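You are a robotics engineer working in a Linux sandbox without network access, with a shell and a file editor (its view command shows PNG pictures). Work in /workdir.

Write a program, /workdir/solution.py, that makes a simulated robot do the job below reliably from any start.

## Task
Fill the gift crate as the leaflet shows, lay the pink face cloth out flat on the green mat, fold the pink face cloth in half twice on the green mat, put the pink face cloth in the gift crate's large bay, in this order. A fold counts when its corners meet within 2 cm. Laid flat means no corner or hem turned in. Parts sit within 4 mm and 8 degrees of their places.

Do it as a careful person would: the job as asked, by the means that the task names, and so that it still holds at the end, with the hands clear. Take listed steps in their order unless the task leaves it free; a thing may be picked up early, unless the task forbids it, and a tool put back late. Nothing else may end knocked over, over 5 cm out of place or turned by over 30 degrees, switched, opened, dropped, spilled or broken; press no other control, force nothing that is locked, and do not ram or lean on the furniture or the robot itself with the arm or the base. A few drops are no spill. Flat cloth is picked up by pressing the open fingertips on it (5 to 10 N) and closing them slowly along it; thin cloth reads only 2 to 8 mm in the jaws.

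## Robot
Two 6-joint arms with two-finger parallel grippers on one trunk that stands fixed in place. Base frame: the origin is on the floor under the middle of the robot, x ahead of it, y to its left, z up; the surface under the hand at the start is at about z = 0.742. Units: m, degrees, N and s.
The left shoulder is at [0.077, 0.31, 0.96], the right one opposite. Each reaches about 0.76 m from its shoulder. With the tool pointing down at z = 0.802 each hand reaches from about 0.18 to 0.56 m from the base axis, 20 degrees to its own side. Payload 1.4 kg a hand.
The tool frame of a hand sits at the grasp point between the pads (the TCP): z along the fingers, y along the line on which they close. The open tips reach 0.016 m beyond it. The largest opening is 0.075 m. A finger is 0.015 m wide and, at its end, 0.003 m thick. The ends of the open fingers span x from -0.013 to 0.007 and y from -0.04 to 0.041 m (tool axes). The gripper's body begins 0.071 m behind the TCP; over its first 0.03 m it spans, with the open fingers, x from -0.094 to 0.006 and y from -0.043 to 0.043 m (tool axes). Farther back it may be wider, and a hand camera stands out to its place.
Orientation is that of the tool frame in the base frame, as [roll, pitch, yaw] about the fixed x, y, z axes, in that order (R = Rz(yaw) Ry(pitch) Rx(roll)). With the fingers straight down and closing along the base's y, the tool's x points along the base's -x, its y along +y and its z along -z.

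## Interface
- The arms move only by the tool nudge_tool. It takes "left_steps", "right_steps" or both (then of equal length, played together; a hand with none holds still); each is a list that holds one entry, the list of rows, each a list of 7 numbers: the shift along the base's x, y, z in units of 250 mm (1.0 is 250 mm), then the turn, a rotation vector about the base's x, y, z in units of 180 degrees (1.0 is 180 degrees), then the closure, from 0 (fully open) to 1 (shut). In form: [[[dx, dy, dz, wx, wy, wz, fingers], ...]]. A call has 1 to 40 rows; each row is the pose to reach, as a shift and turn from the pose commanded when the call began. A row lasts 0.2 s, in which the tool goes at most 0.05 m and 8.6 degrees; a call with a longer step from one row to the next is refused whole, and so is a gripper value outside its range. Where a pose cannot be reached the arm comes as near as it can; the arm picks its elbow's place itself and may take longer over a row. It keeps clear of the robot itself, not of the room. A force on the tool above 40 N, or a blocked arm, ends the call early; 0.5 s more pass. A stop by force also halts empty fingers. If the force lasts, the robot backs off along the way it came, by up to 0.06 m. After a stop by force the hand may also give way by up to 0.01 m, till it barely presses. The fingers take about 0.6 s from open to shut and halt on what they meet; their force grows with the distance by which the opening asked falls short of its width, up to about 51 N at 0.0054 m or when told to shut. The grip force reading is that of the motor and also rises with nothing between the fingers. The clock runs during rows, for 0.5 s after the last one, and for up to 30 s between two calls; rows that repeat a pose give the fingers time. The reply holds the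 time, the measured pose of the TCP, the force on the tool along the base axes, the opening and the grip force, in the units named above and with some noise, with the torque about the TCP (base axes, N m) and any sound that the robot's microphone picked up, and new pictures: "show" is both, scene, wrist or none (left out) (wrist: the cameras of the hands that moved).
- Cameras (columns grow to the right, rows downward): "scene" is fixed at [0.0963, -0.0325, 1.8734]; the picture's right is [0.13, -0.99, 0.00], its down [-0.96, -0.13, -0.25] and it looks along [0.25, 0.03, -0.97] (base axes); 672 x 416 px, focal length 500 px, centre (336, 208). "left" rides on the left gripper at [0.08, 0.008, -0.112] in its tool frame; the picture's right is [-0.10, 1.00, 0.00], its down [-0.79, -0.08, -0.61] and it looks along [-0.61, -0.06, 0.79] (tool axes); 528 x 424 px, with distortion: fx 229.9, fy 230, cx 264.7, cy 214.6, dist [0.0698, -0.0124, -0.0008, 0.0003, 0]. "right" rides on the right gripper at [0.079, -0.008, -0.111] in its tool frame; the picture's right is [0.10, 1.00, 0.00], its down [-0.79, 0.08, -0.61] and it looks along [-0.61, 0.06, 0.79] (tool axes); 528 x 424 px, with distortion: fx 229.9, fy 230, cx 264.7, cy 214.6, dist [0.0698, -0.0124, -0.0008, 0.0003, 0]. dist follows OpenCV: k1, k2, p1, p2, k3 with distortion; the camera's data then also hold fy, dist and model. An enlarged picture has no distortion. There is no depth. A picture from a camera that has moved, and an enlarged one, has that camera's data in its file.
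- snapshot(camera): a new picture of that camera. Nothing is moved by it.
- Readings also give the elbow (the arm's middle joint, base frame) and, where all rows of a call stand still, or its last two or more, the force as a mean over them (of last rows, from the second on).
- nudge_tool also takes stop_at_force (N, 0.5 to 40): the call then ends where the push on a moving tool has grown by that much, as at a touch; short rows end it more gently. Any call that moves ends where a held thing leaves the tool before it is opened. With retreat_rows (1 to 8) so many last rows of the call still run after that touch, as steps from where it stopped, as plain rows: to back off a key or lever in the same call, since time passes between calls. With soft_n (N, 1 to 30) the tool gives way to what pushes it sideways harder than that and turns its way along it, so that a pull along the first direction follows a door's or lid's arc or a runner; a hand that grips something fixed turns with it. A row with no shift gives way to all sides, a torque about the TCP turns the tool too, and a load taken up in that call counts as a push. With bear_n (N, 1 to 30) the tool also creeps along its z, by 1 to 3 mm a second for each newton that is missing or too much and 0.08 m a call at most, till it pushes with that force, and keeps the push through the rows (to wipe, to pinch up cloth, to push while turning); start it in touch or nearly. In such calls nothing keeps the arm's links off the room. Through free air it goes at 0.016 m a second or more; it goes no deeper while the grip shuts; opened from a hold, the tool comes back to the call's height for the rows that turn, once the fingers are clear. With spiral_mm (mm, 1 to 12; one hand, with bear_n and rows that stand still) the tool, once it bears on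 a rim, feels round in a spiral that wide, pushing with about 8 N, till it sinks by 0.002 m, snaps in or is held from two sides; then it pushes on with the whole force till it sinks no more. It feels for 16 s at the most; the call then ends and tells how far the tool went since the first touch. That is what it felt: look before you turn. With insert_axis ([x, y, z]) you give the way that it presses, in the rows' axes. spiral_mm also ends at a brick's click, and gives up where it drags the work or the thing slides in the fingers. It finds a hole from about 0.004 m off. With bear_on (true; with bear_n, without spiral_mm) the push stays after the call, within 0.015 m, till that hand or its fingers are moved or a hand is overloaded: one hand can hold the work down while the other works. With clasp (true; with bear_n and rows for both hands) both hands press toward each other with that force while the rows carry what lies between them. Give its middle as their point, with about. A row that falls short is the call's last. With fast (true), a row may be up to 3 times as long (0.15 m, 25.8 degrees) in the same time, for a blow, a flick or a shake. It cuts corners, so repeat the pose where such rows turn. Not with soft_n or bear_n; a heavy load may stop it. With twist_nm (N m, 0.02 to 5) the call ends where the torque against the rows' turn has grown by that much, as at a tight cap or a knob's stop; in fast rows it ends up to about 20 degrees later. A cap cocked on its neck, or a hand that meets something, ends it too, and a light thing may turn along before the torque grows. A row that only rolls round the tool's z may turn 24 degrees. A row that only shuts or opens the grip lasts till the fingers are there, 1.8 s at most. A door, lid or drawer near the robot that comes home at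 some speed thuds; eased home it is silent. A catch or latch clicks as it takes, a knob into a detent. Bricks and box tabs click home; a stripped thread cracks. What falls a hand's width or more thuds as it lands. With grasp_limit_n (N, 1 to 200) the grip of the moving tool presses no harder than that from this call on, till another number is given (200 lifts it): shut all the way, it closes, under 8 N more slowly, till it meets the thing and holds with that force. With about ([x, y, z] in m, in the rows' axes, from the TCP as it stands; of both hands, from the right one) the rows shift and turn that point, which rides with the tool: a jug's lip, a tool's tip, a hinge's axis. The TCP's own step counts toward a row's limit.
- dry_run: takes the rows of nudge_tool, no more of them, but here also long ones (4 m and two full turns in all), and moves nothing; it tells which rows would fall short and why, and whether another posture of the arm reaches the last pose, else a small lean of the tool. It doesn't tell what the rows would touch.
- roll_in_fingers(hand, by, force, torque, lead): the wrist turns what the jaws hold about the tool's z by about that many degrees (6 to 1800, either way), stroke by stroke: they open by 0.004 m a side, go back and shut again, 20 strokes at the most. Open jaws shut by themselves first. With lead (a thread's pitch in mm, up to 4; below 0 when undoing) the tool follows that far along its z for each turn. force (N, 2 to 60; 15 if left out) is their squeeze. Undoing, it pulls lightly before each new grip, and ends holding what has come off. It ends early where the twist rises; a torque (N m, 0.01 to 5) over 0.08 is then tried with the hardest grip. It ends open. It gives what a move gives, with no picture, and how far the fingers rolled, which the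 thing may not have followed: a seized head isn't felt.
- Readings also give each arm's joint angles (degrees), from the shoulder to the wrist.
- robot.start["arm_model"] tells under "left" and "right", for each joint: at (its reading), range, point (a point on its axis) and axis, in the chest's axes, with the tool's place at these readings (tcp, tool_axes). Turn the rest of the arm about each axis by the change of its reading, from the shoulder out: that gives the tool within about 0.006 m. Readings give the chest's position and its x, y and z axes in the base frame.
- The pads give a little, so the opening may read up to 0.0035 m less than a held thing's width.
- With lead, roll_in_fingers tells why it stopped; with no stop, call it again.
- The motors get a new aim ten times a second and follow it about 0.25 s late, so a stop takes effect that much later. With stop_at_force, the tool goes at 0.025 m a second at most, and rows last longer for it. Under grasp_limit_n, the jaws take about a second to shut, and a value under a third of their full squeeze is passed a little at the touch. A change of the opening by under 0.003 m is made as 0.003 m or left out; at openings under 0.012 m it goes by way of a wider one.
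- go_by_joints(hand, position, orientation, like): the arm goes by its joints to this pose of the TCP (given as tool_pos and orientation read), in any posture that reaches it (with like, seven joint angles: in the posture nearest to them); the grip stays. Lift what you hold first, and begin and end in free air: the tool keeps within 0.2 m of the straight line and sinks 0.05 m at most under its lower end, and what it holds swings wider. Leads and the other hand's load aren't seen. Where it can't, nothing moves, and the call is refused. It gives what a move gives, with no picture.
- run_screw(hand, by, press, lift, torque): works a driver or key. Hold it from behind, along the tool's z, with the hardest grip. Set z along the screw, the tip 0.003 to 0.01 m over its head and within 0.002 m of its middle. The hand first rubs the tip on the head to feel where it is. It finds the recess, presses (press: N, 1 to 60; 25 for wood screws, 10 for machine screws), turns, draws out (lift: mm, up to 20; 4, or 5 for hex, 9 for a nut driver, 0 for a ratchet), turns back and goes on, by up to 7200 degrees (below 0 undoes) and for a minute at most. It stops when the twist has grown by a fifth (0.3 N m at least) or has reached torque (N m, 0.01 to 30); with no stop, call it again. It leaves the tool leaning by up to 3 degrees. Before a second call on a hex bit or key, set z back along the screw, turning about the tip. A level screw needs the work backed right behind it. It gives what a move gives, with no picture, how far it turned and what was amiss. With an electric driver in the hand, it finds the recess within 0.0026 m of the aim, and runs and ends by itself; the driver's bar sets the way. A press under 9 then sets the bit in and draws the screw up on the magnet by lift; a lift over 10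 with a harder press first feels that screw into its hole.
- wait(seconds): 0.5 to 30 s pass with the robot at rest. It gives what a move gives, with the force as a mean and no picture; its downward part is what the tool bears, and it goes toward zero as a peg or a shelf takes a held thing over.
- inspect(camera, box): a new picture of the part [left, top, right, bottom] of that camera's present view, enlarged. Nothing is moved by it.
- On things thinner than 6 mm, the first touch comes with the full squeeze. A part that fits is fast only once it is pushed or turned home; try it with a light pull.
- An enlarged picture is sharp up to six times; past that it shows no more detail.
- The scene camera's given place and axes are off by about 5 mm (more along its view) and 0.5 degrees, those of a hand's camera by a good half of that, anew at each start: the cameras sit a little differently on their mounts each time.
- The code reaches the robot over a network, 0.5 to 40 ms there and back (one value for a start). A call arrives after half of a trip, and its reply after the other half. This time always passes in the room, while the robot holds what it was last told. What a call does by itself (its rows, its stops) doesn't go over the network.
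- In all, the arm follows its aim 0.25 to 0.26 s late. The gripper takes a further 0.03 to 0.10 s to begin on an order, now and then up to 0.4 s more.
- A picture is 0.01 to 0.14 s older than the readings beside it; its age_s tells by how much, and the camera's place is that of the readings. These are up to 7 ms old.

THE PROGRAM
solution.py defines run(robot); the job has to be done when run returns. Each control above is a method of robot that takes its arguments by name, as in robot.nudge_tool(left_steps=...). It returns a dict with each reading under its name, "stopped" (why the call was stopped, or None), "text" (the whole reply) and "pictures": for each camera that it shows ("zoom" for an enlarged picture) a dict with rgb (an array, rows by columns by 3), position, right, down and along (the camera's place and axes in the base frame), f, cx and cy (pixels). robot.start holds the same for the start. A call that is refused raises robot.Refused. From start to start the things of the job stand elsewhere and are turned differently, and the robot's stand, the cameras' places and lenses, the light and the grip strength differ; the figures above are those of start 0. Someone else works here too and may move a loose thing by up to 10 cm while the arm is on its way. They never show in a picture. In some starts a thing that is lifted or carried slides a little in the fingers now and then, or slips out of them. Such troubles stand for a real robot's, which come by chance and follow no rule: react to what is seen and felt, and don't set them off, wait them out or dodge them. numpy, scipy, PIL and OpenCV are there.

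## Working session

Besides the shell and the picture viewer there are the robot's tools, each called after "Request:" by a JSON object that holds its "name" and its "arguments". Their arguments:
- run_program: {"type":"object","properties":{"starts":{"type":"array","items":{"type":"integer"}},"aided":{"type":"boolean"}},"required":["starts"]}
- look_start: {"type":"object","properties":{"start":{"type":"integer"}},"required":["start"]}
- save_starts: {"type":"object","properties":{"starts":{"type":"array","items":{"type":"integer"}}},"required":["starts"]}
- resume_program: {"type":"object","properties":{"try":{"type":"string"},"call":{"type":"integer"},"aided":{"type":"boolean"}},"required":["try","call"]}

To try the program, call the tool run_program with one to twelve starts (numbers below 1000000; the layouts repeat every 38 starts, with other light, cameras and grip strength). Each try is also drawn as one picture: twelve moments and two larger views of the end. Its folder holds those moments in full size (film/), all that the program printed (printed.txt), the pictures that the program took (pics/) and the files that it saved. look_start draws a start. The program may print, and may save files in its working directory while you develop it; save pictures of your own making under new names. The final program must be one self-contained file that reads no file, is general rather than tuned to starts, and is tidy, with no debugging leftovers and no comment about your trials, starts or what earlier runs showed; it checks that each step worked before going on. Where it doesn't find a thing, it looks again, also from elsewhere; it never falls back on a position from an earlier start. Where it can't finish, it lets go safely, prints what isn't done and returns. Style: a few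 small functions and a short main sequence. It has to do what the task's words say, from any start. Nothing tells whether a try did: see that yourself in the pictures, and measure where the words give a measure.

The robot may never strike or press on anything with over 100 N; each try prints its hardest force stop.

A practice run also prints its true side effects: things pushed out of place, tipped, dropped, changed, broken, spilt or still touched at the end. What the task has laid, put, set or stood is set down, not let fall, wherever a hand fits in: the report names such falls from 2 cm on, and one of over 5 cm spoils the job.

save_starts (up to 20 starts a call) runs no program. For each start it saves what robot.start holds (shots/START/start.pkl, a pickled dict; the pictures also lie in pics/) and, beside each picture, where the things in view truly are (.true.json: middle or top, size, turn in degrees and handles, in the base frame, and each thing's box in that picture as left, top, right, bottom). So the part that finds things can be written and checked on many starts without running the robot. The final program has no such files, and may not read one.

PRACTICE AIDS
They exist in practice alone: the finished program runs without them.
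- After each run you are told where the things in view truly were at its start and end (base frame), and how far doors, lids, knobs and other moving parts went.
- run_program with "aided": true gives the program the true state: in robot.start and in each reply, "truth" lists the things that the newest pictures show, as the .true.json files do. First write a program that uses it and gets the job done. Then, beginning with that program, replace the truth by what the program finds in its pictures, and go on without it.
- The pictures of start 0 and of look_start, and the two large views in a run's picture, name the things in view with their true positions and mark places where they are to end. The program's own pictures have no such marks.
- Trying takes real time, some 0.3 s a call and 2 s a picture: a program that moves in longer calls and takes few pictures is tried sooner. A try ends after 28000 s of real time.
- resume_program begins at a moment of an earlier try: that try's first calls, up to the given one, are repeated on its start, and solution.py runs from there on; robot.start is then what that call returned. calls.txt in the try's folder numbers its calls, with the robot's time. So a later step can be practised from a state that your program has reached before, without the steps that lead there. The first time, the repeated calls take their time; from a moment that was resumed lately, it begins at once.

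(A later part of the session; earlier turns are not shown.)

```bash
cd /workdir && cat src/h_cloth.py src/i_fold.py
```

```text
# ---------------------------------------------------------------- seeing the cloth

CLOTH, LAYER, STEP = 0.26, 0.005, 0.002  # its side, its thickness, and the grid on which it is mapped


def cloth_evidence(rig, view, points, z):
    """1 where a view shows cloth at points of a level plane, -1 where it shows mat, table or crate, else 0."""
    tints, seen = from_above(view, points, z)
    no_arm = view.hidden.any()
    beside = np.maximum(is_table(tints) * no_arm, is_wood(tints)) * (rig.off_mat(points) > -0.01)
    return seen * (is_pink(tints) - np.maximum(is_green(tints), beside))


@dataclass
class Corner:
    """A corner that lies bare on the mat, the way from it into the cloth, and how clearly it shows."""
    place: np.ndarray
    inward: np.ndarray
    score: float


class Cloth:
    """The cloth's outline as several views show it, and how surely each place is cloth."""

    def __init__(self, rig, views, layers, around):
        self.points, self.heights = grid(around, 0.34, STEP), (MAT_Z + 0.002, MAT_Z + LAYER * layers)
        sights = np.array([cloth_evidence(rig, view, self.points, z) for view in views for z in self.heights])
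        self.evidence = np.float32(sights.sum(0) / np.maximum(abs(sights).sum(0), 3))
        mask = cv2.morphologyEx(np.uint8((sights.min(0) > -0.3) & (self.evidence > 0.3)), cv2.MORPH_OPEN, disc(1))
        found = max(cv2.findContours(mask, cv2.RETR_EXTERNAL, cv2.CHAIN_APPROX_NONE)[0], key=cv2.contourArea,
                    default=np.zeros((1, 1, 2), np.int32))
        self.mask = cv2.drawContours(0 * mask, [found], 0, 1, -1)
        self.outline = self.points[found[:, 0, 1], found[:, 0, 0]]
        self.area, self.middle = self.mask.sum() * STEP ** 2, self.points[self.mask > 0].mean(0)

    def bare_corners(self):
        """The places that look most like a right-angled corner lying flat."""
        around, directions, scores = grid(np.zeros(2), 0.04, STEP), np.arange(0, 360, 7.5), []
        weight = (length(around) > 0.002) * (length(around) < 0.04) / (length(around) + 0.004)
        for direction in directions:
            off = wrap(bearing(np.moveaxis(around, -1, 0)) - direction)
            sectors = [(1, -38, 0), (1, 0, 38), (-1, -100, -54), (-1, 54, 100)]
            kernels = [sign * weight * (off >= low) * (off <= high) for sign, low, high in sectors] + [-weight * (abs(off) > 100)]
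            fits = [cv2.filter2D(self.evidence, -1, np.float32(kernel / abs(kernel.sum()))) for kernel in kernels]
            scores.append((2 * np.mean(fits, 0) + np.min(fits, 0)) / 3)
        best, direction = np.max(scores, 0) * cv2.dilate(self.mask, disc(2)), directions[np.argmax(scores, 0)]
        peaks = (best == ndimage.maximum_filter(best, 15)) & (best > 0.3)
        corners = [Corner(*found) for found in zip(self.points[peaks], heading(direction[peaks]).T, best[peaks])]
        return sorted(corners, key=lambda corner: -corner.score)[:8]

    def frame(self, yaw):
        """The outline's own corners, taken as a rectangle turned about so: near right, far right, far left, near left."""
        turned = cv2.minAreaRect(np.float32(self.outline))[2]
        diagonals = rectangle((2, 2), yaw=yaw + wrap(turned - yaw, 90))
        reach = self.outline @ diagonals.T
        return np.array([self.outline[column > column.max() - 0.0015].mean(0) for column in reach.T]) + diagonals * STEP / 2

    def is_flat(self):
        """Whether it lies open, with no corner or hem turned in."""
        corners = self.frame(0)
        sides = length(corners - np.roll(corners, 1, 0))
        return sides.min() > CLOTH - 0.008 and length(corners[:2] - corners[2:]).min() > 1.414 * CLOTH - 0.008 and (
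            self.area > 0.94 * CLOTH ** 2)

    def has_moved(self, rig, views):
        """Whether these views show the mat where the cloth was."""
        inner = self.points[cv2.erode(self.mask, disc(4)) > 0]
        sights = [np.max([cloth_evidence(rig, view, inner, z) for z in self.heights], 0) for view in views]
        return any((sight < -0.5).sum() * STEP ** 2 > 3e-4 for sight in sights)


def see_cloth(rig, layers, expected):
    """Look at the cloth with all the cameras: within these corners, and again where it reaches beyond them."""
    for _ in range(3):
        views, middle = [], expected.mean(0)
        frame = at(expected + 0.025 * np.sign(expected - middle), MAT_Z)
        for arm in sorted(rig.arms, key=lambda arm: length(arm.position[:2] - middle)):
            rig.park(rig.other(arm))
            views += [rig.look(arm.name) for _ in tour(rig, arm, frame, 2, apart=55)]
        rig.park(arm)
        views.append(rig.look("scene", at(rectangle((0.5, 0.5), middle), MAT_Z)))
        cloth = Cloth(rig, views, layers, middle)
        note_cloth(rig, cloth, views)
        if cloth.area < 0.15 * CLOTH ** 2:
            expected = rig.mat_corners()
        elif (abs(cloth.outline - middle) < abs(expected - middle).max(0) + 0.045).all():
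            return cloth
        else:
            expected = cloth.frame(0)
    raise Trouble("the cloth was not found")


def corner_patch(view, place, outward, z):
    """A fine level grid round a corner, whose rows and columns run out over its two edges, and what a view shows there."""
    points = grid(np.array([-0.015, -0.015]), 0.045, 0.0005) @ spin(outward - 45)[:2, :2].T + place
    return points, *from_above(view, points, z)


def outer_corner(view, place, outward, z, within):
    """The corner of the box round all the cloth that reaches within this distance of its farthest tip."""
    points, tints, seen = corner_patch(view, place, outward, z)
    pink = np.uint8(seen & (cv2.GaussianBlur(np.float32(is_pink(tints)), (0, 0), 1) > 0.5))
    cells = np.argwhere(cv2.morphologyEx(pink, cv2.MORPH_OPEN, disc(2)))
    if not len(cells):
        return points[0, 0]
    return points[tuple(cells[cells.sum(1) >= cells.sum(1).max() - 2000 * within].max(0))]


def top_corner(view, place, outward, z):
    """The corner of the uppermost sheet: where the first sharp edges meet, as one goes outward from its middle."""
    points, tints, _ = corner_patch(view, place, outward, z)
    shade, scores = np.float32(tints[..., 2] + 0.7 * tints[..., 0]), []
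    for image in (shade, shade.T):
        slope = abs(cv2.Sobel(cv2.GaussianBlur(image, (0, 0), 1.2, sigmaY=3), -1, 1, 0))
        sharp = cv2.morphologyEx(slope, cv2.MORPH_TOPHAT, np.ones((1, 13))) * (slope == cv2.dilate(slope, np.ones((1, 7))))
        edges = np.float32(ramp(sharp / (np.median(slope[:50, :50]) + 1e-6), 3.5, 7))
        first = cv2.GaussianBlur(np.diff(np.maximum.accumulate(edges, 1), prepend=np.float32(0)), (0, 0), 3, sigmaY=0.1)
        scores.append(0.05 + cv2.filter2D(first, -1, np.linspace(0, 1, 40)[:, None], anchor=(0, 39)))
    return points[np.unravel_index((scores[0] * scores[1].T).argmax(), shade.shape)]


@dataclass
class Stack:
    """Corners that lie on one another: the lowest and the uppermost, the way out from them, and how far they are apart."""
    corners: np.ndarray
    outward: float
    spread: float = 0.0

    @property
    def middle(self):
        return self.corners[:, :2].mean(0)

    def slide(self, view):
        """How far this view shows them to have slid."""
        axes, z = spin(self.outward - 45)[:2, :2], self.corners[0, 2]
        expected = axes @ (view.on_plane(view.project(self.corners), z)[:, :2] @ axes).max(0)
        slid = outer_corner(view, expected, self.outward, z, 0.012) - expected
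        return slid * (length(slid) < 0.035)


def see_stack(rig, place, outward, layers):
    """Measure the corners near a place: from straight above, and aslant from outside, which shows the lowest."""
    arm = min(rig.arms, key=lambda arm: arm.distance(place))
    region, views = block((0.11, 0.11), MAT_Z, 0.77, place - 0.015 * heading(outward)), []
    rig.park(rig.other(arm))
    for sight in (-UP, unit(at(-heading(outward), -1))):
        for _ in tour(rig, arm, region, 1, distances=(0.22, 0.26, 0.3, 0.36), along=3 * sight):
            rig.look(arm.name)
            views.append(rig.look(arm.name, region))
    low = MAT_Z + (0.003 if rig.off_mat(place) < 0 else 0.006)
    high = low + 0.0065 * layers
    found = np.array([outer_corner(views[-1], place, outward, low, 0.0015), top_corner(views[0], place, outward, high),
                      outer_corner(views[0], place, outward, (low + high) / 2, 0.012) - 0.002 * heading(outward)])
    stack = Stack(at(found[:2], np.array([low, high])), outward, length(found[:layers, None] - found[:layers]).max())
    note_stack(rig, stack, found, layers, place, views)
    return stack


# ---------------------------------------------------------------- handling the cloth

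@dataclass
class Pinch:
    """Where a hand sets its open fingers down. Given an outward way, only the finger on that side moves, and the
    hand rolls by up to scoop degrees to keep it on the mat."""
    goal: Goal
    outward: np.ndarray = field(default_factory=lambda: np.zeros(2))
    scoop: float = 0.0


def tips_of(rig, arm):
    position, turn = rig.pose(arm)
    return position + TIP * turn[:, 2]


def tips_ease(bench, arm, goal):
    """The room (m) that a hand has at this goal, up to what is enough; a degree to a joint's limit counts as 1 mm."""
    rig = bench.rig
    if arm.slack(goal.position, goal.turn) < -12:
        return 0.001 * arm.slack(goal.position, goal.turn)
    read = rig.reading(arm, goal.position, goal.turn)
    points, radii = hand_points(goal.position, goal.turn, 0.05)
    off_crate = (abs((points - bench.crate.position) @ bench.crate.axes)[:, :2] - CRATE_SIZE / 2).max(1)
    free = np.maximum(points[:, 2] - 0.812, 0.045 - np.minimum(rig.off_mat(points), off_crate))
    walls = np.maximum(abs(off_crate + CRATE_WALL / 2) - CRATE_WALL / 2, points[:, 2] - RIM_Z)
    room = np.min([free, walls, rig.off_leaflets(points) + 0.008] + [part.distance(points) for part in bench.seated], 0) - radii
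    return min(room.min(), off_stand(*read, 0.05), 0.001 * arm.slack(*read), 0.006)


def best_goal(bench, arm, tips, yaw, lean, askew=30, roll=np.zeros(3)):
    """A goal for the fingertips with about this yaw, lean and roll, as reach and room allow, and a score for it."""
    best = (-1.0, None)
    ways = itertools.product(np.arange(-askew, askew + 1, 7.5), np.arange(-10, 46, 5), np.linspace(1, 0, 1 + int(10 * length(roll))))
    for cost, turned, leaning, part in sorted((3e-5 * abs(t) + 6e-5 * abs(l - lean) + 0.003 * (1 - p), t, l, p) for t, l, p in ways):
        if 0.006 - cost <= best[0]:
            break
        turn = rot(part * roll) @ fingers_down(yaw + turned, leaning)
        goal = Goal(tips - TIP * turn[:, 2], turn)
        best = max(best, (tips_ease(bench, arm, goal) - cost, goal), key=lambda pair: pair[0])
    return best


def roll_of(turn):
    """By how many degrees the jaws are out of level."""
    return np.degrees(np.arcsin(abs(turn[2, 1])))


def dip(outward, scoop, gap=0.0):
    """The roll, of up to scoop degrees, that sets the outer fingertip lower than the inner one by four pressed layers."""
    return min(np.arcsin(0.011 / max(gap, 0.011)), np.radians(scoop)) * np.cross(UP, at(outward, 0))


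def finger_rows(arm, outward, opening, count, scoop=0.0):
    """Rows that bring the fingers to an opening while the inner one stays where it is."""
    inner = np.sign(arm.turn[:2, 1] @ outward) * np.array([0, -0.5, 0])
    still, rows = arm.position + arm.turn @ (inner * arm.gap + TIP * UP), []
    for gap in np.linspace(arm.gap, opening, count):
        turn = rot(dip(outward, scoop, gap) - dip(outward, scoop, arm.gap)) @ arm.turn
        rows.append((still - turn @ (inner * gap + TIP * UP), turn, gap))
    return in_steps({arm: rows}, 0.04, 0.14)[arm]


def pinch(rig, cloth, pinches, opening, layers=1, gaps=(0.0015, 0.011)):
    """Press the open fingertips on the cloth and shut them. Returns where each hand set down, or None unless all end
    between these gaps."""
    for arm in rig.arms:
        if arm not in pinches:
            rig.park(arm)
    goals = {arm: one.goal for arm, one in pinches.items()}
    for arm, goal in goals.items():
        rig.travel(arm, goal.position + 0.065 * UP, goal.turn, opening, floor=0.8)
    if cloth.has_moved(rig, [rig.look(arm.name) for arm in goals] + [rig.look("scene", at(cloth.outline, MAT_Z))]):
        note(rig, 'cloth has moved')
        return None
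    rig.settle({arm: Goal(goal.position + (0.013 + LAYER * layers) * UP, goal.turn) for arm, goal in goals.items()}, 0.002,
               stop_at_force=15)
    for arm in goals:
        for force in (4, 7):
            if tips_of(rig, arm)[2] > MAT_Z + 0.006 + LAYER * layers:
                rig.shift(arm, (MAT_Z - 0.015 - tips_of(rig, arm)[2]) * UP, stop_at_force=force)
    brief(rig, ' touch', list(goals))
    places = {arm: tips_of(rig, arm)[:2] for arm in goals}
    for _ in range(3):
        rows = {arm: finger_rows(arm, one.outward, 0, 11, one.scoop) for arm, one in pinches.items()}
        if not rig.play({arm: path[:1] * 2 + path for arm, path in rows.items()}, bear_n=7, insert_axis=[0, 0, -1]):
            break
    brief(rig, ' shut', list(goals))
    if all(arm.opening == 0 and gaps[0] < arm.gap < gaps[1] for arm in goals):
        return places
    release(rig, goals)
    return None


def draw(bench, paths):
    """Move the fingertips along paths of stops as best_goal takes them, by hand."""
    bench.rig.move({arm: [best_goal(bench, arm, *stop)[1] for stop in path] for arm, path in paths.items()}, 0.08)
    brief(bench.rig, ' draw', list(paths))


def release(rig, arms, opening=OPEN, ahead=np.zeros(2), brush=0.0):
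    """Open the fingers so that only the one ahead moves, brush on that way over the cloth, and lift them."""
    note(rig, f'roll {[round(roll_of(rig.pose(arm)[1])) for arm in arms]}')
    rig.play({arm: finger_rows(arm, ahead, opening, 10, roll_of(rig.pose(arm)[1])) for arm in arms})
    film(rig, 'open')
    rig.through({arm: [(arm.position + at(brush * ahead, rise), arm.turn, opening) for rise in (0.006, 0.08)] for arm in arms}, 0.08)


def folding_place(rig):
    """Where on the mat the open cloth is best reached: not too near the robot, and a little to one side."""
    wanted = np.array([0.395 - 0.25 * max(abs(rig.mat[1]) - 0.15, 0), 0.07 if rig.mat[1] > 0 else -0.07])
    return rig.on_mat(*np.clip((wanted - rig.mat) @ spin(rig.mat_yaw)[:2, :2], [-0.025, -0.02], [0.04, 0.045]))


def arms_apart(goals):
    """The room between the two arms with their hands at these goals."""
    bodies = []
    for arm, goal in goals.items():
        points, radii = hand_points(goal.position, goal.turn)
        elbow, wrist = (line[0] for line in arm.forward(arm.inverse(goal.position, goal.turn))[2][2:4])
        bodies.append((np.r_[points, np.linspace(elbow, wrist, 8)], np.r_[radii, [0.05] * 8]))
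    (one, one_radii), (two, two_radii) = bodies
    return (length(one[:, None] - two) - one_radii[:, None] - two_radii).min()


def corner_grips(bench, cloth, inset):
    """Pinches of two corners that seem to share a side, the most promising first, each pair with the side it faces:
    1 away from the robot, -1 toward it."""
    found = []
    for left, right in itertools.permutations(cloth.bare_corners(), 2):
        across, yaw = length(left.place - right.place), wrap(bearing(left.place - right.place) - 90)
        sides = (cloth.outline - left.place) @ heading(yaw)
        if 0.11 < across < CLOTH + 0.012 and abs(yaw) < 100:
            eases, goals = zip(*(best_goal(bench, arm, at(corner.place + inset * corner.inward, MAT_Z + 0.003), yaw, 20, 45)
                                 for arm, corner in zip(bench.rig.arms, (left, right))))
            goals = dict(zip(bench.rig.arms, goals))
            ease, facing = min(*eases, arms_apart(goals) - 0.03), 1 if sides.mean() < 0 else -1
            score = 2 * (left.score + right.score) + 4 * across - 3 * min(sides.max(), -sides.min()) + 30 * ease - abs(yaw) / 400
            if ease > -0.012:
                found.append((score + 0.1 * facing, facing, {arm: Pinch(goal) for arm, goal in goals.items()}))
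    note(bench.rig, 'grips ' + str([(round(float(s), 2), f) for s, f, _ in sorted(found, key=lambda pair: -pair[0])[:4]]))
    return [grip[1:] for grip in sorted(found, key=lambda grip: -grip[0])]


def shake_out(bench, cloth, misses):
    """Lift the tangled or badly folded cloth by one sheet near a corner till it hangs, and draw it out over the mat."""
    rig, frame = bench.rig, cloth.frame(bench.rig.mat_yaw)
    place = frame[0] + (0.042 + 0.006 * (misses % 3)) * unit(cloth.middle - frame[0])
    ways = [(*best_goal(bench, arm, at(place, MAT_Z + 0.008), rig.mat_yaw, 10, 60), arm) for arm in rig.arms]
    _, goal, arm = max(ways, key=lambda way: way[0] - 0.01 * way[2].distance(place))
    if not pinch(rig, cloth, {arm: Pinch(goal)}, 0.04, 2, (0.0015, 0.005 + 0.0007 * misses)):
        return None
    middle, start = folding_place(rig), tips_of(rig, arm)
    way = heading(rig.mat_yaw + 50 * arm.side)
    stops = [start + 0.1 * UP, at(start, 1.12), at(middle - 0.13 * way, 1.11), at(middle - 0.1 * way, 0.99),
             at(middle + 0.03 * way, 0.85), at(middle + 0.13 * way, 0.768)]
    for leg in (stops[:3], stops[3:]):
        draw(bench, {arm: [(tips, rig.mat_yaw, 20) for tips in leg]})
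        film(rig, 'shake')
    release(rig, [arm])
    return rectangle((0.3, 0.3), middle)


def spread(bench, cloth, misses):
    """Lift the cloth by two corners, and lay it down again with these ahead. Each earlier miss alters the pinch."""
    rig, size = bench.rig, (0.8, 1.0)[misses % 2]
    grips = corner_grips(bench, cloth, 0.032 * size)[misses // 2:]
    if not grips:
        return shake_out(bench, cloth, misses)
    facing, pinches = grips[0]
    if not pinch(rig, cloth, pinches, 0.05 * size):
        return None
    apart = min(length(tips_of(rig, rig.left) - tips_of(rig, rig.right)) + 0.04, CLOTH - 0.065 * size)
    middle, axes = folding_place(rig), spin(rig.mat_yaw)[:2, :2]
    rig.through({arm: [(arm.position + 0.08 * UP, arm.turn, 0)] for arm in rig.arms}, 0.1)
    for stops in ([(0.02, 1.0), (-0.14, 1.01)], [(-0.09, 0.955), (-0.01, 0.87), (0.07, 0.785), (0.095, 0.768)]):
        draw(bench, {arm: [(at(middle + axes @ [facing * x, arm.side * apart / 2], z), rig.mat_yaw, 10 + 15 * facing)
                           for x, z in stops] for arm in rig.arms})
    release(rig, rig.arms)
    return rectangle((CLOTH + 0.02, CLOTH + 0.02), middle, rig.mat_yaw)


def edge_pinch(bench, arm, edge, outward, depth, opening, yaw, lean, scoop=0.0):
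    """A pinch with one finger at this depth from an edge, and the other pushing the edge toward it from outside."""
    tips = at(edge + (opening / 2 - depth) * outward, MAT_Z + 0.003)
    goal = best_goal(bench, arm, tips, yaw, lean, 15, dip(outward, scoop, opening))[1]
    across = unit(goal.turn[:2, 1]) * np.sign(goal.turn[:2, 1] @ outward)
    goal.position[:2] += opening / 2 * (across - outward)
    return Pinch(goal, across, scoop)


def turn_over(bench, cloth, pinches, opening, layers, start, end, watched, allowance):
    """Pinch an edge and lay it over so that the point start comes onto end. Each hand watches a corner that stays."""
    rig, back = bench.rig, unit(start - end)
    places = pinch(rig, cloth, pinches, opening, layers)
    if not places:
        return False
    firsts, lasts = {arm: tips_of(rig, arm)[:2] for arm in pinches}, {}
    for arm, one in pinches.items():
        held = places[arm] - opening / 2 * one.outward - start
        lasts[arm] = end + held + (allowance - 2 * held @ back) * back
    low = 0.012 + 0.01 * layers
    for leg in ([(0.04, 0.03, 0), (0.2, 0.07, 0), (0.5, 0.09, 0), (0.72, 0.068, 15)], [(0.9, low + 0.012, 35), (1.0, low, 40)]):
        draw(bench, {arm: [(at(firsts[arm] + share * (lasts[arm] - firsts[arm]), MAT_Z + height),
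                            bearing(np.cross(at(back, 0), UP) * np.sign(np.cross(at(back, 0), UP) @ -one.goal.turn[:, 0])), 15,
                            15 * (layers == 1), dip(-back, roll)) for share, height, roll in leg] for arm, one in pinches.items()})
        for arm in pinches if leg[0][0] < 0.5 else []:
            slid = watched[arm].slide(rig.look(arm.name))
            note_slide(rig, arm, watched[arm], slid)
            lasts[arm] += slid
    film(rig, f'fold{layers}')
    release(rig, pinches, 0.05, -back, 0.03)
    return True


def fold_toward_robot(bench, cloth, _misses):
    """Fold the open cloth's far corners onto its near ones, with both hands."""
    rig, corners = bench.rig, cloth.frame(bench.rig.mat_yaw)
    far, near = corners[[1, 2]].mean(0), corners[[0, 3]].mean(0)
    yaw = bearing(far - near)
    pinches = {arm: edge_pinch(bench, arm, corner + 0.014 * heading(yaw - 90 * arm.side), heading(yaw + 15 * arm.side),
                               0.032, 0.04, yaw - 75 * arm.side, 20) for arm, corner in zip(rig.arms, corners[[2, 1]])}
    watched = {arm: Stack(at(corners[[i]], MAT_Z + 0.003), yaw + 135 * arm.side) for arm, i in zip(rig.arms, (3, 0))}
    if not turn_over(bench, cloth, pinches, 0.04, 1, far, near + 0.008 * heading(yaw - 90), watched, 0.001):
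        return None
    return (corners + corners[[0, 0, 3, 3]]) / 2


def fold_to_the_right(bench, cloth, _misses):
    """Fold the halved cloth's left pair of corners onto its right one, with the hand that reaches both better."""
    (right, left), corners = cloth.stacks, cloth.frame(bench.rig.mat_yaw)
    outward = unit(left.corners[0, :2] - right.corners[0, :2])
    yaw = bearing(outward) - 90
    edge = left.corners[0, :2] + 0.045 * heading(yaw)
    arm = min(bench.rig.arms, key=lambda arm: max(arm.distance(edge), arm.distance(edge - 0.22 * outward)))
    one = edge_pinch(bench, arm, edge, outward, 0.039, 0.046, yaw, 10, 4)
    if not turn_over(bench, cloth, {arm: one}, 0.046, 2, left.middle, right.middle, {arm: right}, -0.003):
        return None
    return (corners + corners[[0, 1, 1, 0]]) / 2


def put_in_bay(bench, cloth, _misses):
    """Take the folded cloth by its open edge, and lay it in the crate's large bay."""
    rig, arm, crate, corners = bench.rig, bench.rig.right, bench.crate, cloth.frame(bench.rig.mat_yaw)
    outward, ahead = unit(corners[:2].mean(0) - corners[2:].mean(0)), -crate.axes[:2, 1]
    yaw, last_yaw = bearing(outward) + 90, bearing(ahead) + 90
    aside = tune('aside', 0.0, -0.02)
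    edge = corners[:2].mean(0) + aside * heading(yaw)
    way = [crate.place(at(BAY + [aside, y], z))
           for y, z in [(0.03, 0.89 - aside), (0.03, 0.84), (0.018, 0.8), (-0.003, 0.772), (-0.012, 0.759)]]
    scoop = min(roll_of(best_goal(bench, arm, tips, turned, 5, 0, dip(side, 30))[1].turn)
                for tips, turned, side in ((at(edge - 0.045 * outward, MAT_Z + 0.011), yaw, outward), (way[-1], last_yaw, ahead)))
    note(rig, f'scoop {scoop:.0f}')
    if not pinch(rig, cloth, {arm: edge_pinch(bench, arm, edge, outward, 0.05, 0.06, yaw, 5, scoop)}, 0.06, 4, (0.0095, 0.02)):
        return None
    start = tips_of(rig, arm)
    lift = [start + 0.04 * UP, start + at(-0.04 * outward, 0.12), at([way[0][0], start[1]], way[0][2])]
    draw(bench, {arm: [(tips, yaw, 5, 0, dip(outward, scoop)) for tips in lift]})
    film(rig, 'hang')
    for leg in (way[:2], way[2:]):
        rig.look(arm.name)
        draw(bench, {arm: [(tips, last_yaw, 5, 0, dip(ahead, scoop)) for tips in leg]})
    film(rig, 'bay')
    release(rig, [arm], 0.055, ahead)
    return rectangle((CLOTH / 2, CLOTH / 2), crate.place(at(BAY, 0))[:2], last_yaw)


def fold_error(rig, cloth, layers):
    """How far apart the corners of the folded cloth are that should meet. They are kept in cloth.stacks."""
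    corners = cloth.frame(rig.mat_yaw)
    sides = length(corners - np.roll(corners, 1, 0))
    if abs(sides - CLOTH / np.array([layers / 2, 2] * 2)).max() > 0.03:
        return CLOTH
    yaw = bearing(corners[3] - corners[0]) - 90
    cloth.stacks = [see_stack(rig, corners[i], yaw + turn, layers) for i, turn in ((0, -135), (3, 135))[:4 // layers]]
    return max(stack.spread for stack in cloth.stacks)
```

```bash
cd /workdir && cat dev/c4.py dev/dbg.py
```

```text
@guarded
def run(robot):
    rig,bench=cloth_only(robot); expected=rectangle((0.25,0.3),rig.mat); misses=0; stage=0; cycles=0; spreads=0
    for i in range(26):
        layers=(1,1,2,4,4)[stage]
        cloth=see_cloth(rig,layers,expected)
        if stage<2: stage=int(cloth.is_flat() and length(cloth.middle-folding_place(rig))<0.035)
        elif fold_error(rig,cloth,layers)>0.035: stage=-1
        if stage==0 and spreads>=3 and cloth.area<0.85*CLOTH**2: stage=-1
        save_state(rig,f'st{rig.robot.n}',bench,cloth); log('STAGE',stage)
        if stage==4:
            cycles+=1; stage=-1
            if cycles==2: return
        while True:
            r=(spread,fold_toward_robot,fold_to_the_right,put_in_bay,shake_out)[stage](bench,cloth,misses)
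            if r is not None or stage>=0 or misses>8: break
            misses+=1; cloth=see_cloth(rig,layers,cloth.frame(0))
        if r is None: misses+=1; expected=cloth.frame(0); stage=max(stage,0)
        else: misses=0; expected=r; spreads=spreads+1 if stage==0 else 0; stage+=1

# ---- DEV helpers
import pickle, os
np.set_printoptions(precision=4, suppress=True, linewidth=200)
KEEP_VIEWS=False
def log(*a):
    with open('log.txt','a') as f: print(*a, file=f)
def mm(v): return (np.asarray(v)*1000).round(1).tolist()
def truth(r,name):
    for t in r.get('truth',[]):
        if t['name']==name: return t
class Spy:
    def __init__(s,robot): s.r=robot; s.start=robot.start; s.Refused=robot.Refused; s.n=0; s.last=robot.start; s.T={}; s.note(robot.start); s.clock=0
    def odd(s,k,r):
        t=[l for l in r.get('text','').split('\n') if any(w in l for w in ('short','reach','clear','limit','sound','thud','left the'))]
        if t: log('  TEXT',s.n,k,' | '.join(t)[:400])
    def note(s,r):
        for t in r.get('truth',[]): s.T[t['name']]=t
    def __getattr__(s,k):
        def f(**kw):
            s.n+=1; r=getattr(s.r,k)(**kw); s.last=r; s.note(r); s.odd(k,r); s.clock=r.get('clock',s.clock); return r
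        return f
class _P(pickle.Pickler):
    def persistent_id(s,o):
        if isinstance(o,type) and globals().get(o.__name__) is o and o.__module__==Rig.__module__: return o.__name__
        if isinstance(o,type(log)) and globals().get(o.__name__) is o: return o.__name__
        if isinstance(o,Spy): return 'None'
class _U(pickle.Unpickler):
    def persistent_load(s,k): return globals().get(k)
def dump(o,path):
    with open(path,'wb') as f: _P(f).dump(o)
def undump(path):
    with open(path,'rb') as f: return _U(f).load()
def save_state(rig,name,*extra):
    dump((rig,extra),f'{name}.pkl'); log('STATE',name,'call',rig.robot.n)
def shot(rig,tag,top=0.85):
    P=np.concatenate([at(rig.mat_corners(),z) for z in (MAT_Z,top)])
    v=rig.picture('scene',rig.box('scene',P)); rig.nshot=getattr(rig,'nshot',0)+1
    cv2.imwrite(f's{rig.nshot:02d}_{tag}.png',v.rgb[:,:,::-1].astype(np.uint8)); t=rig.robot.T.get('pink face cloth')
    if t: log('  film',tag,t['lies_open'],t['top_z'],offs(t))
    return t
def brief(rig,tag,arms=None):
    log(tag,(rig.robot.last.get('stopped') or '')[:70] if 'touch' not in tag else '',*[f"{a.name[0]} {mi(rig.pose(a)[0]+TIP*rig.pose(a)[1][:,2])} f{mi(a.force/1000)} gap{a.gap*1000:.1f}" for a in arms or rig.arms])
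def note(rig,text,view=None,part=None):
    r=rig.robot; out=f'{r.n:3d} {r.clock:5.0f} {text}'
    t=part and isinstance(r,Spy) and r.T.get(part.name)
    if t and part.position is not None and view is not None:
        off=rig.mat-np.array(r.T['green mat']['top'][:2]); out+=f" err {mm(part.position+part.axes[:,2]*part.size[2]/2-np.array(t['centre'])-np.r_[off,0])} tilt {t['tilt']}"
    if part is not None and hasattr(part,'fit'): out+=f' fit {part.fit.seen.mean():.1f}/{part.fit.share:.2f}'
    log(out)
    if view is not None and getattr(rig,'last_saved',None)!=r.n:
        rig.last_saved=r.n; im=np.ascontiguousarray(view.rgb[:,:,::-1]).astype(np.uint8)
        if part is not None and part.position is not None:
            for p in view.project(part.outline(view)[::2,0]):
                if abs(p).max()<5000: cv2.circle(im,tuple(np.rint(p*16).astype(int)),10,(0,255,0),-1,cv2.LINE_AA,4)
        cv2.imwrite(f'v{r.n:03d}_{text.split()[0].strip("?")}.jpg',im)
        if KEEP_VIEWS: dump((replace(view,rgb=view.rgb.astype(np.uint8)),part and replace(part),rig.mat,dict(r.T),[(rig.pose(a),a.gap) for a in rig.arms]),f'v{r.n:03d}.pkl')
def film(rig,tag):
    shot(rig,tag,0.95)
def note_cloth(rig,cl,views):
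    r=rig.robot; t=r.T.get('pink face cloth'); q=cl.frame(rig.mat_yaw)
    out=f'{r.n:3d} {r.clock:5.0f} CLOTH {cl.area/CLOTH**2:.3f} {'FLAT' if cl.is_flat() else ''} {mi(length(q-np.roll(q,-1,0)))} {mi(length(q[:2]-q[2:]))} mid {mi(cl.middle-rig.mat)}'
    im=cv2.resize(cv2.cvtColor(np.uint8((cl.evidence+1)*60),cv2.COLOR_GRAY2BGR),None,fx=2,fy=2); px=lambda p:(np.asarray(p)-cl.points[0,0])/STEP*2+0.5
    P=cv2.resize(np.float32(cl.points),None,fx=2,fy=2); acc=[(v.sample(v.rgb,v.project(at(P,0.747))),v.shows(v.project(at(P,0.747)))) for v in views[:-1]]
    im=np.ascontiguousarray((sum(a*s[...,None] for a,s in acc)/np.maximum(sum(s*1. for a,s in acc),1)[...,None])[:,:,::-1].astype(np.uint8))
    for p in px(cl.outline)[::2]: cv2.circle(im,tuple(np.rint(p).astype(int)),0,(255,255,0))
    for p in px(q): cv2.circle(im,tuple(np.rint(p).astype(int)),3,(0,255,0),1)
    if t:
        c=np.array(t['own_corners'])[:,:2]+true_off(rig); d=length(c[:,None]-c[None]); out+=f" | open {t['lies_open']} top {t['top_z']} {offs(t)}"
        for p in px(c): cv2.circle(im,tuple(np.rint(p).astype(int)),2,(0,0,255),-1)
    m=px(cl.middle).astype(int).clip(190,490); cv2.imwrite(f'c{r.n:03d}.png',np.ascontiguousarray(im[m[1]-190:m[1]+190,m[0]-190:m[0]+190].transpose(1,0,2)[::-1,::-1])); log(out)
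    dump((rig.mat,[replace(v,rgb=v.rgb.astype(np.uint8)) for v in views],dict(r.T)),f'c{r.n:03d}.pkl')
def true_off(rig):
    if not hasattr(rig,'off'): rig.off=rig.mat-(np.array([t for t in rig.robot.start['truth'] if t['name']=='green mat'][0]['top'][:2]) if any(t['name']=='green mat' for t in rig.robot.start.get('truth',[])) else np.array(rig.robot.T['green mat']['top'][:2]))
    return rig.off

def mi(v): return str(np.rint(np.asarray(v)*1000).astype(int).tolist()).replace(' ','')
def offs(t):
    c=np.array(t['own_corners'])[:,:2]; d=length(c[:,None]-c[None])
    if t['lies_open']>0.7: return 'd '+mi(d[np.triu_indices(4,1)])
    return f"30{mi(c[3]-c[0])} 21{mi(c[2]-c[1])} 01{mi(c[0]-c[1])} 32{mi(c[3]-c[2])} c1{mi(c[1])}"+(f' MAX {d.max()*1000:.0f}' if d.max()<0.1 else '')
def tune(name,*values):
    v=values[int.from_bytes(os.urandom(2),'big')%len(values)]; log('TUNE',name,v); return v
def cloth_only(robot):
    rig=Rig(Spy(robot)); find_mat(rig); rig.look('scene'); bench=Bench(rig)
    bench.crate=Crate(at(rig.on_mat(-0.025,-0.325),RIM_Z),spin(rig.mat_yaw))
    for p in bench.parts: p.position=bench.crate.place(p.place); bench.seated.append(p)
    return rig,bench
def guarded(main):
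    def run(robot):
        try: main(robot)
        except Exception as e:
            import traceback; log(traceback.format_exc()); print('EXC',repr(e)[:200],[f'{f.name}:{f.lineno}' for f in traceback.extract_tb(e.__traceback__)[1:]])
    return run
def true_c(rig): return np.array(rig.robot.T['pink face cloth']['own_corners'])+np.r_[true_off(rig),0]
def note_stack(rig,stack,found,layers,place,views):
    out=f'{rig.robot.n:3d} STACK {layers} {stack.outward:.0f} spread {stack.spread*1000:.0f}'
    if 'pink face cloth' in rig.robot.T:
        c=true_c(rig); m=c[np.argsort(length(c[:,:2]-place))[:layers]]; m=m[np.argsort(m[:,2])]
        if layers==4: m=np.array([m[0],m[1],*sorted(m[2:],key=lambda p:p[1])])
        out+=f' true {length(m[:,None,:2]-m[:,:2]).max()*1000:.0f} bot {mi(found[0]-m[0,:2])} top {mi(found[1]-m[-1,:2])}'
        dump((place,stack.outward,layers,rig.off_mat(place),[replace(v,rgb=v.rgb.astype(np.uint8)) for v in views],m),f'k{rig.robot.n:03d}.pkl')
    log(out)
def note_slide(rig,arm,stack,slid):
    out=f' slid {arm.name[0]} {mi(slid)}'
    if 'pink face cloth' in rig.robot.T:
        c=true_c(rig); m=c[np.argsort(length(c[:,:2]-stack.middle))[:len(stack.corners)]]; out+=f' true {mi(m[:,:2].mean(0)-stack.middle)}'
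    log(out)
```

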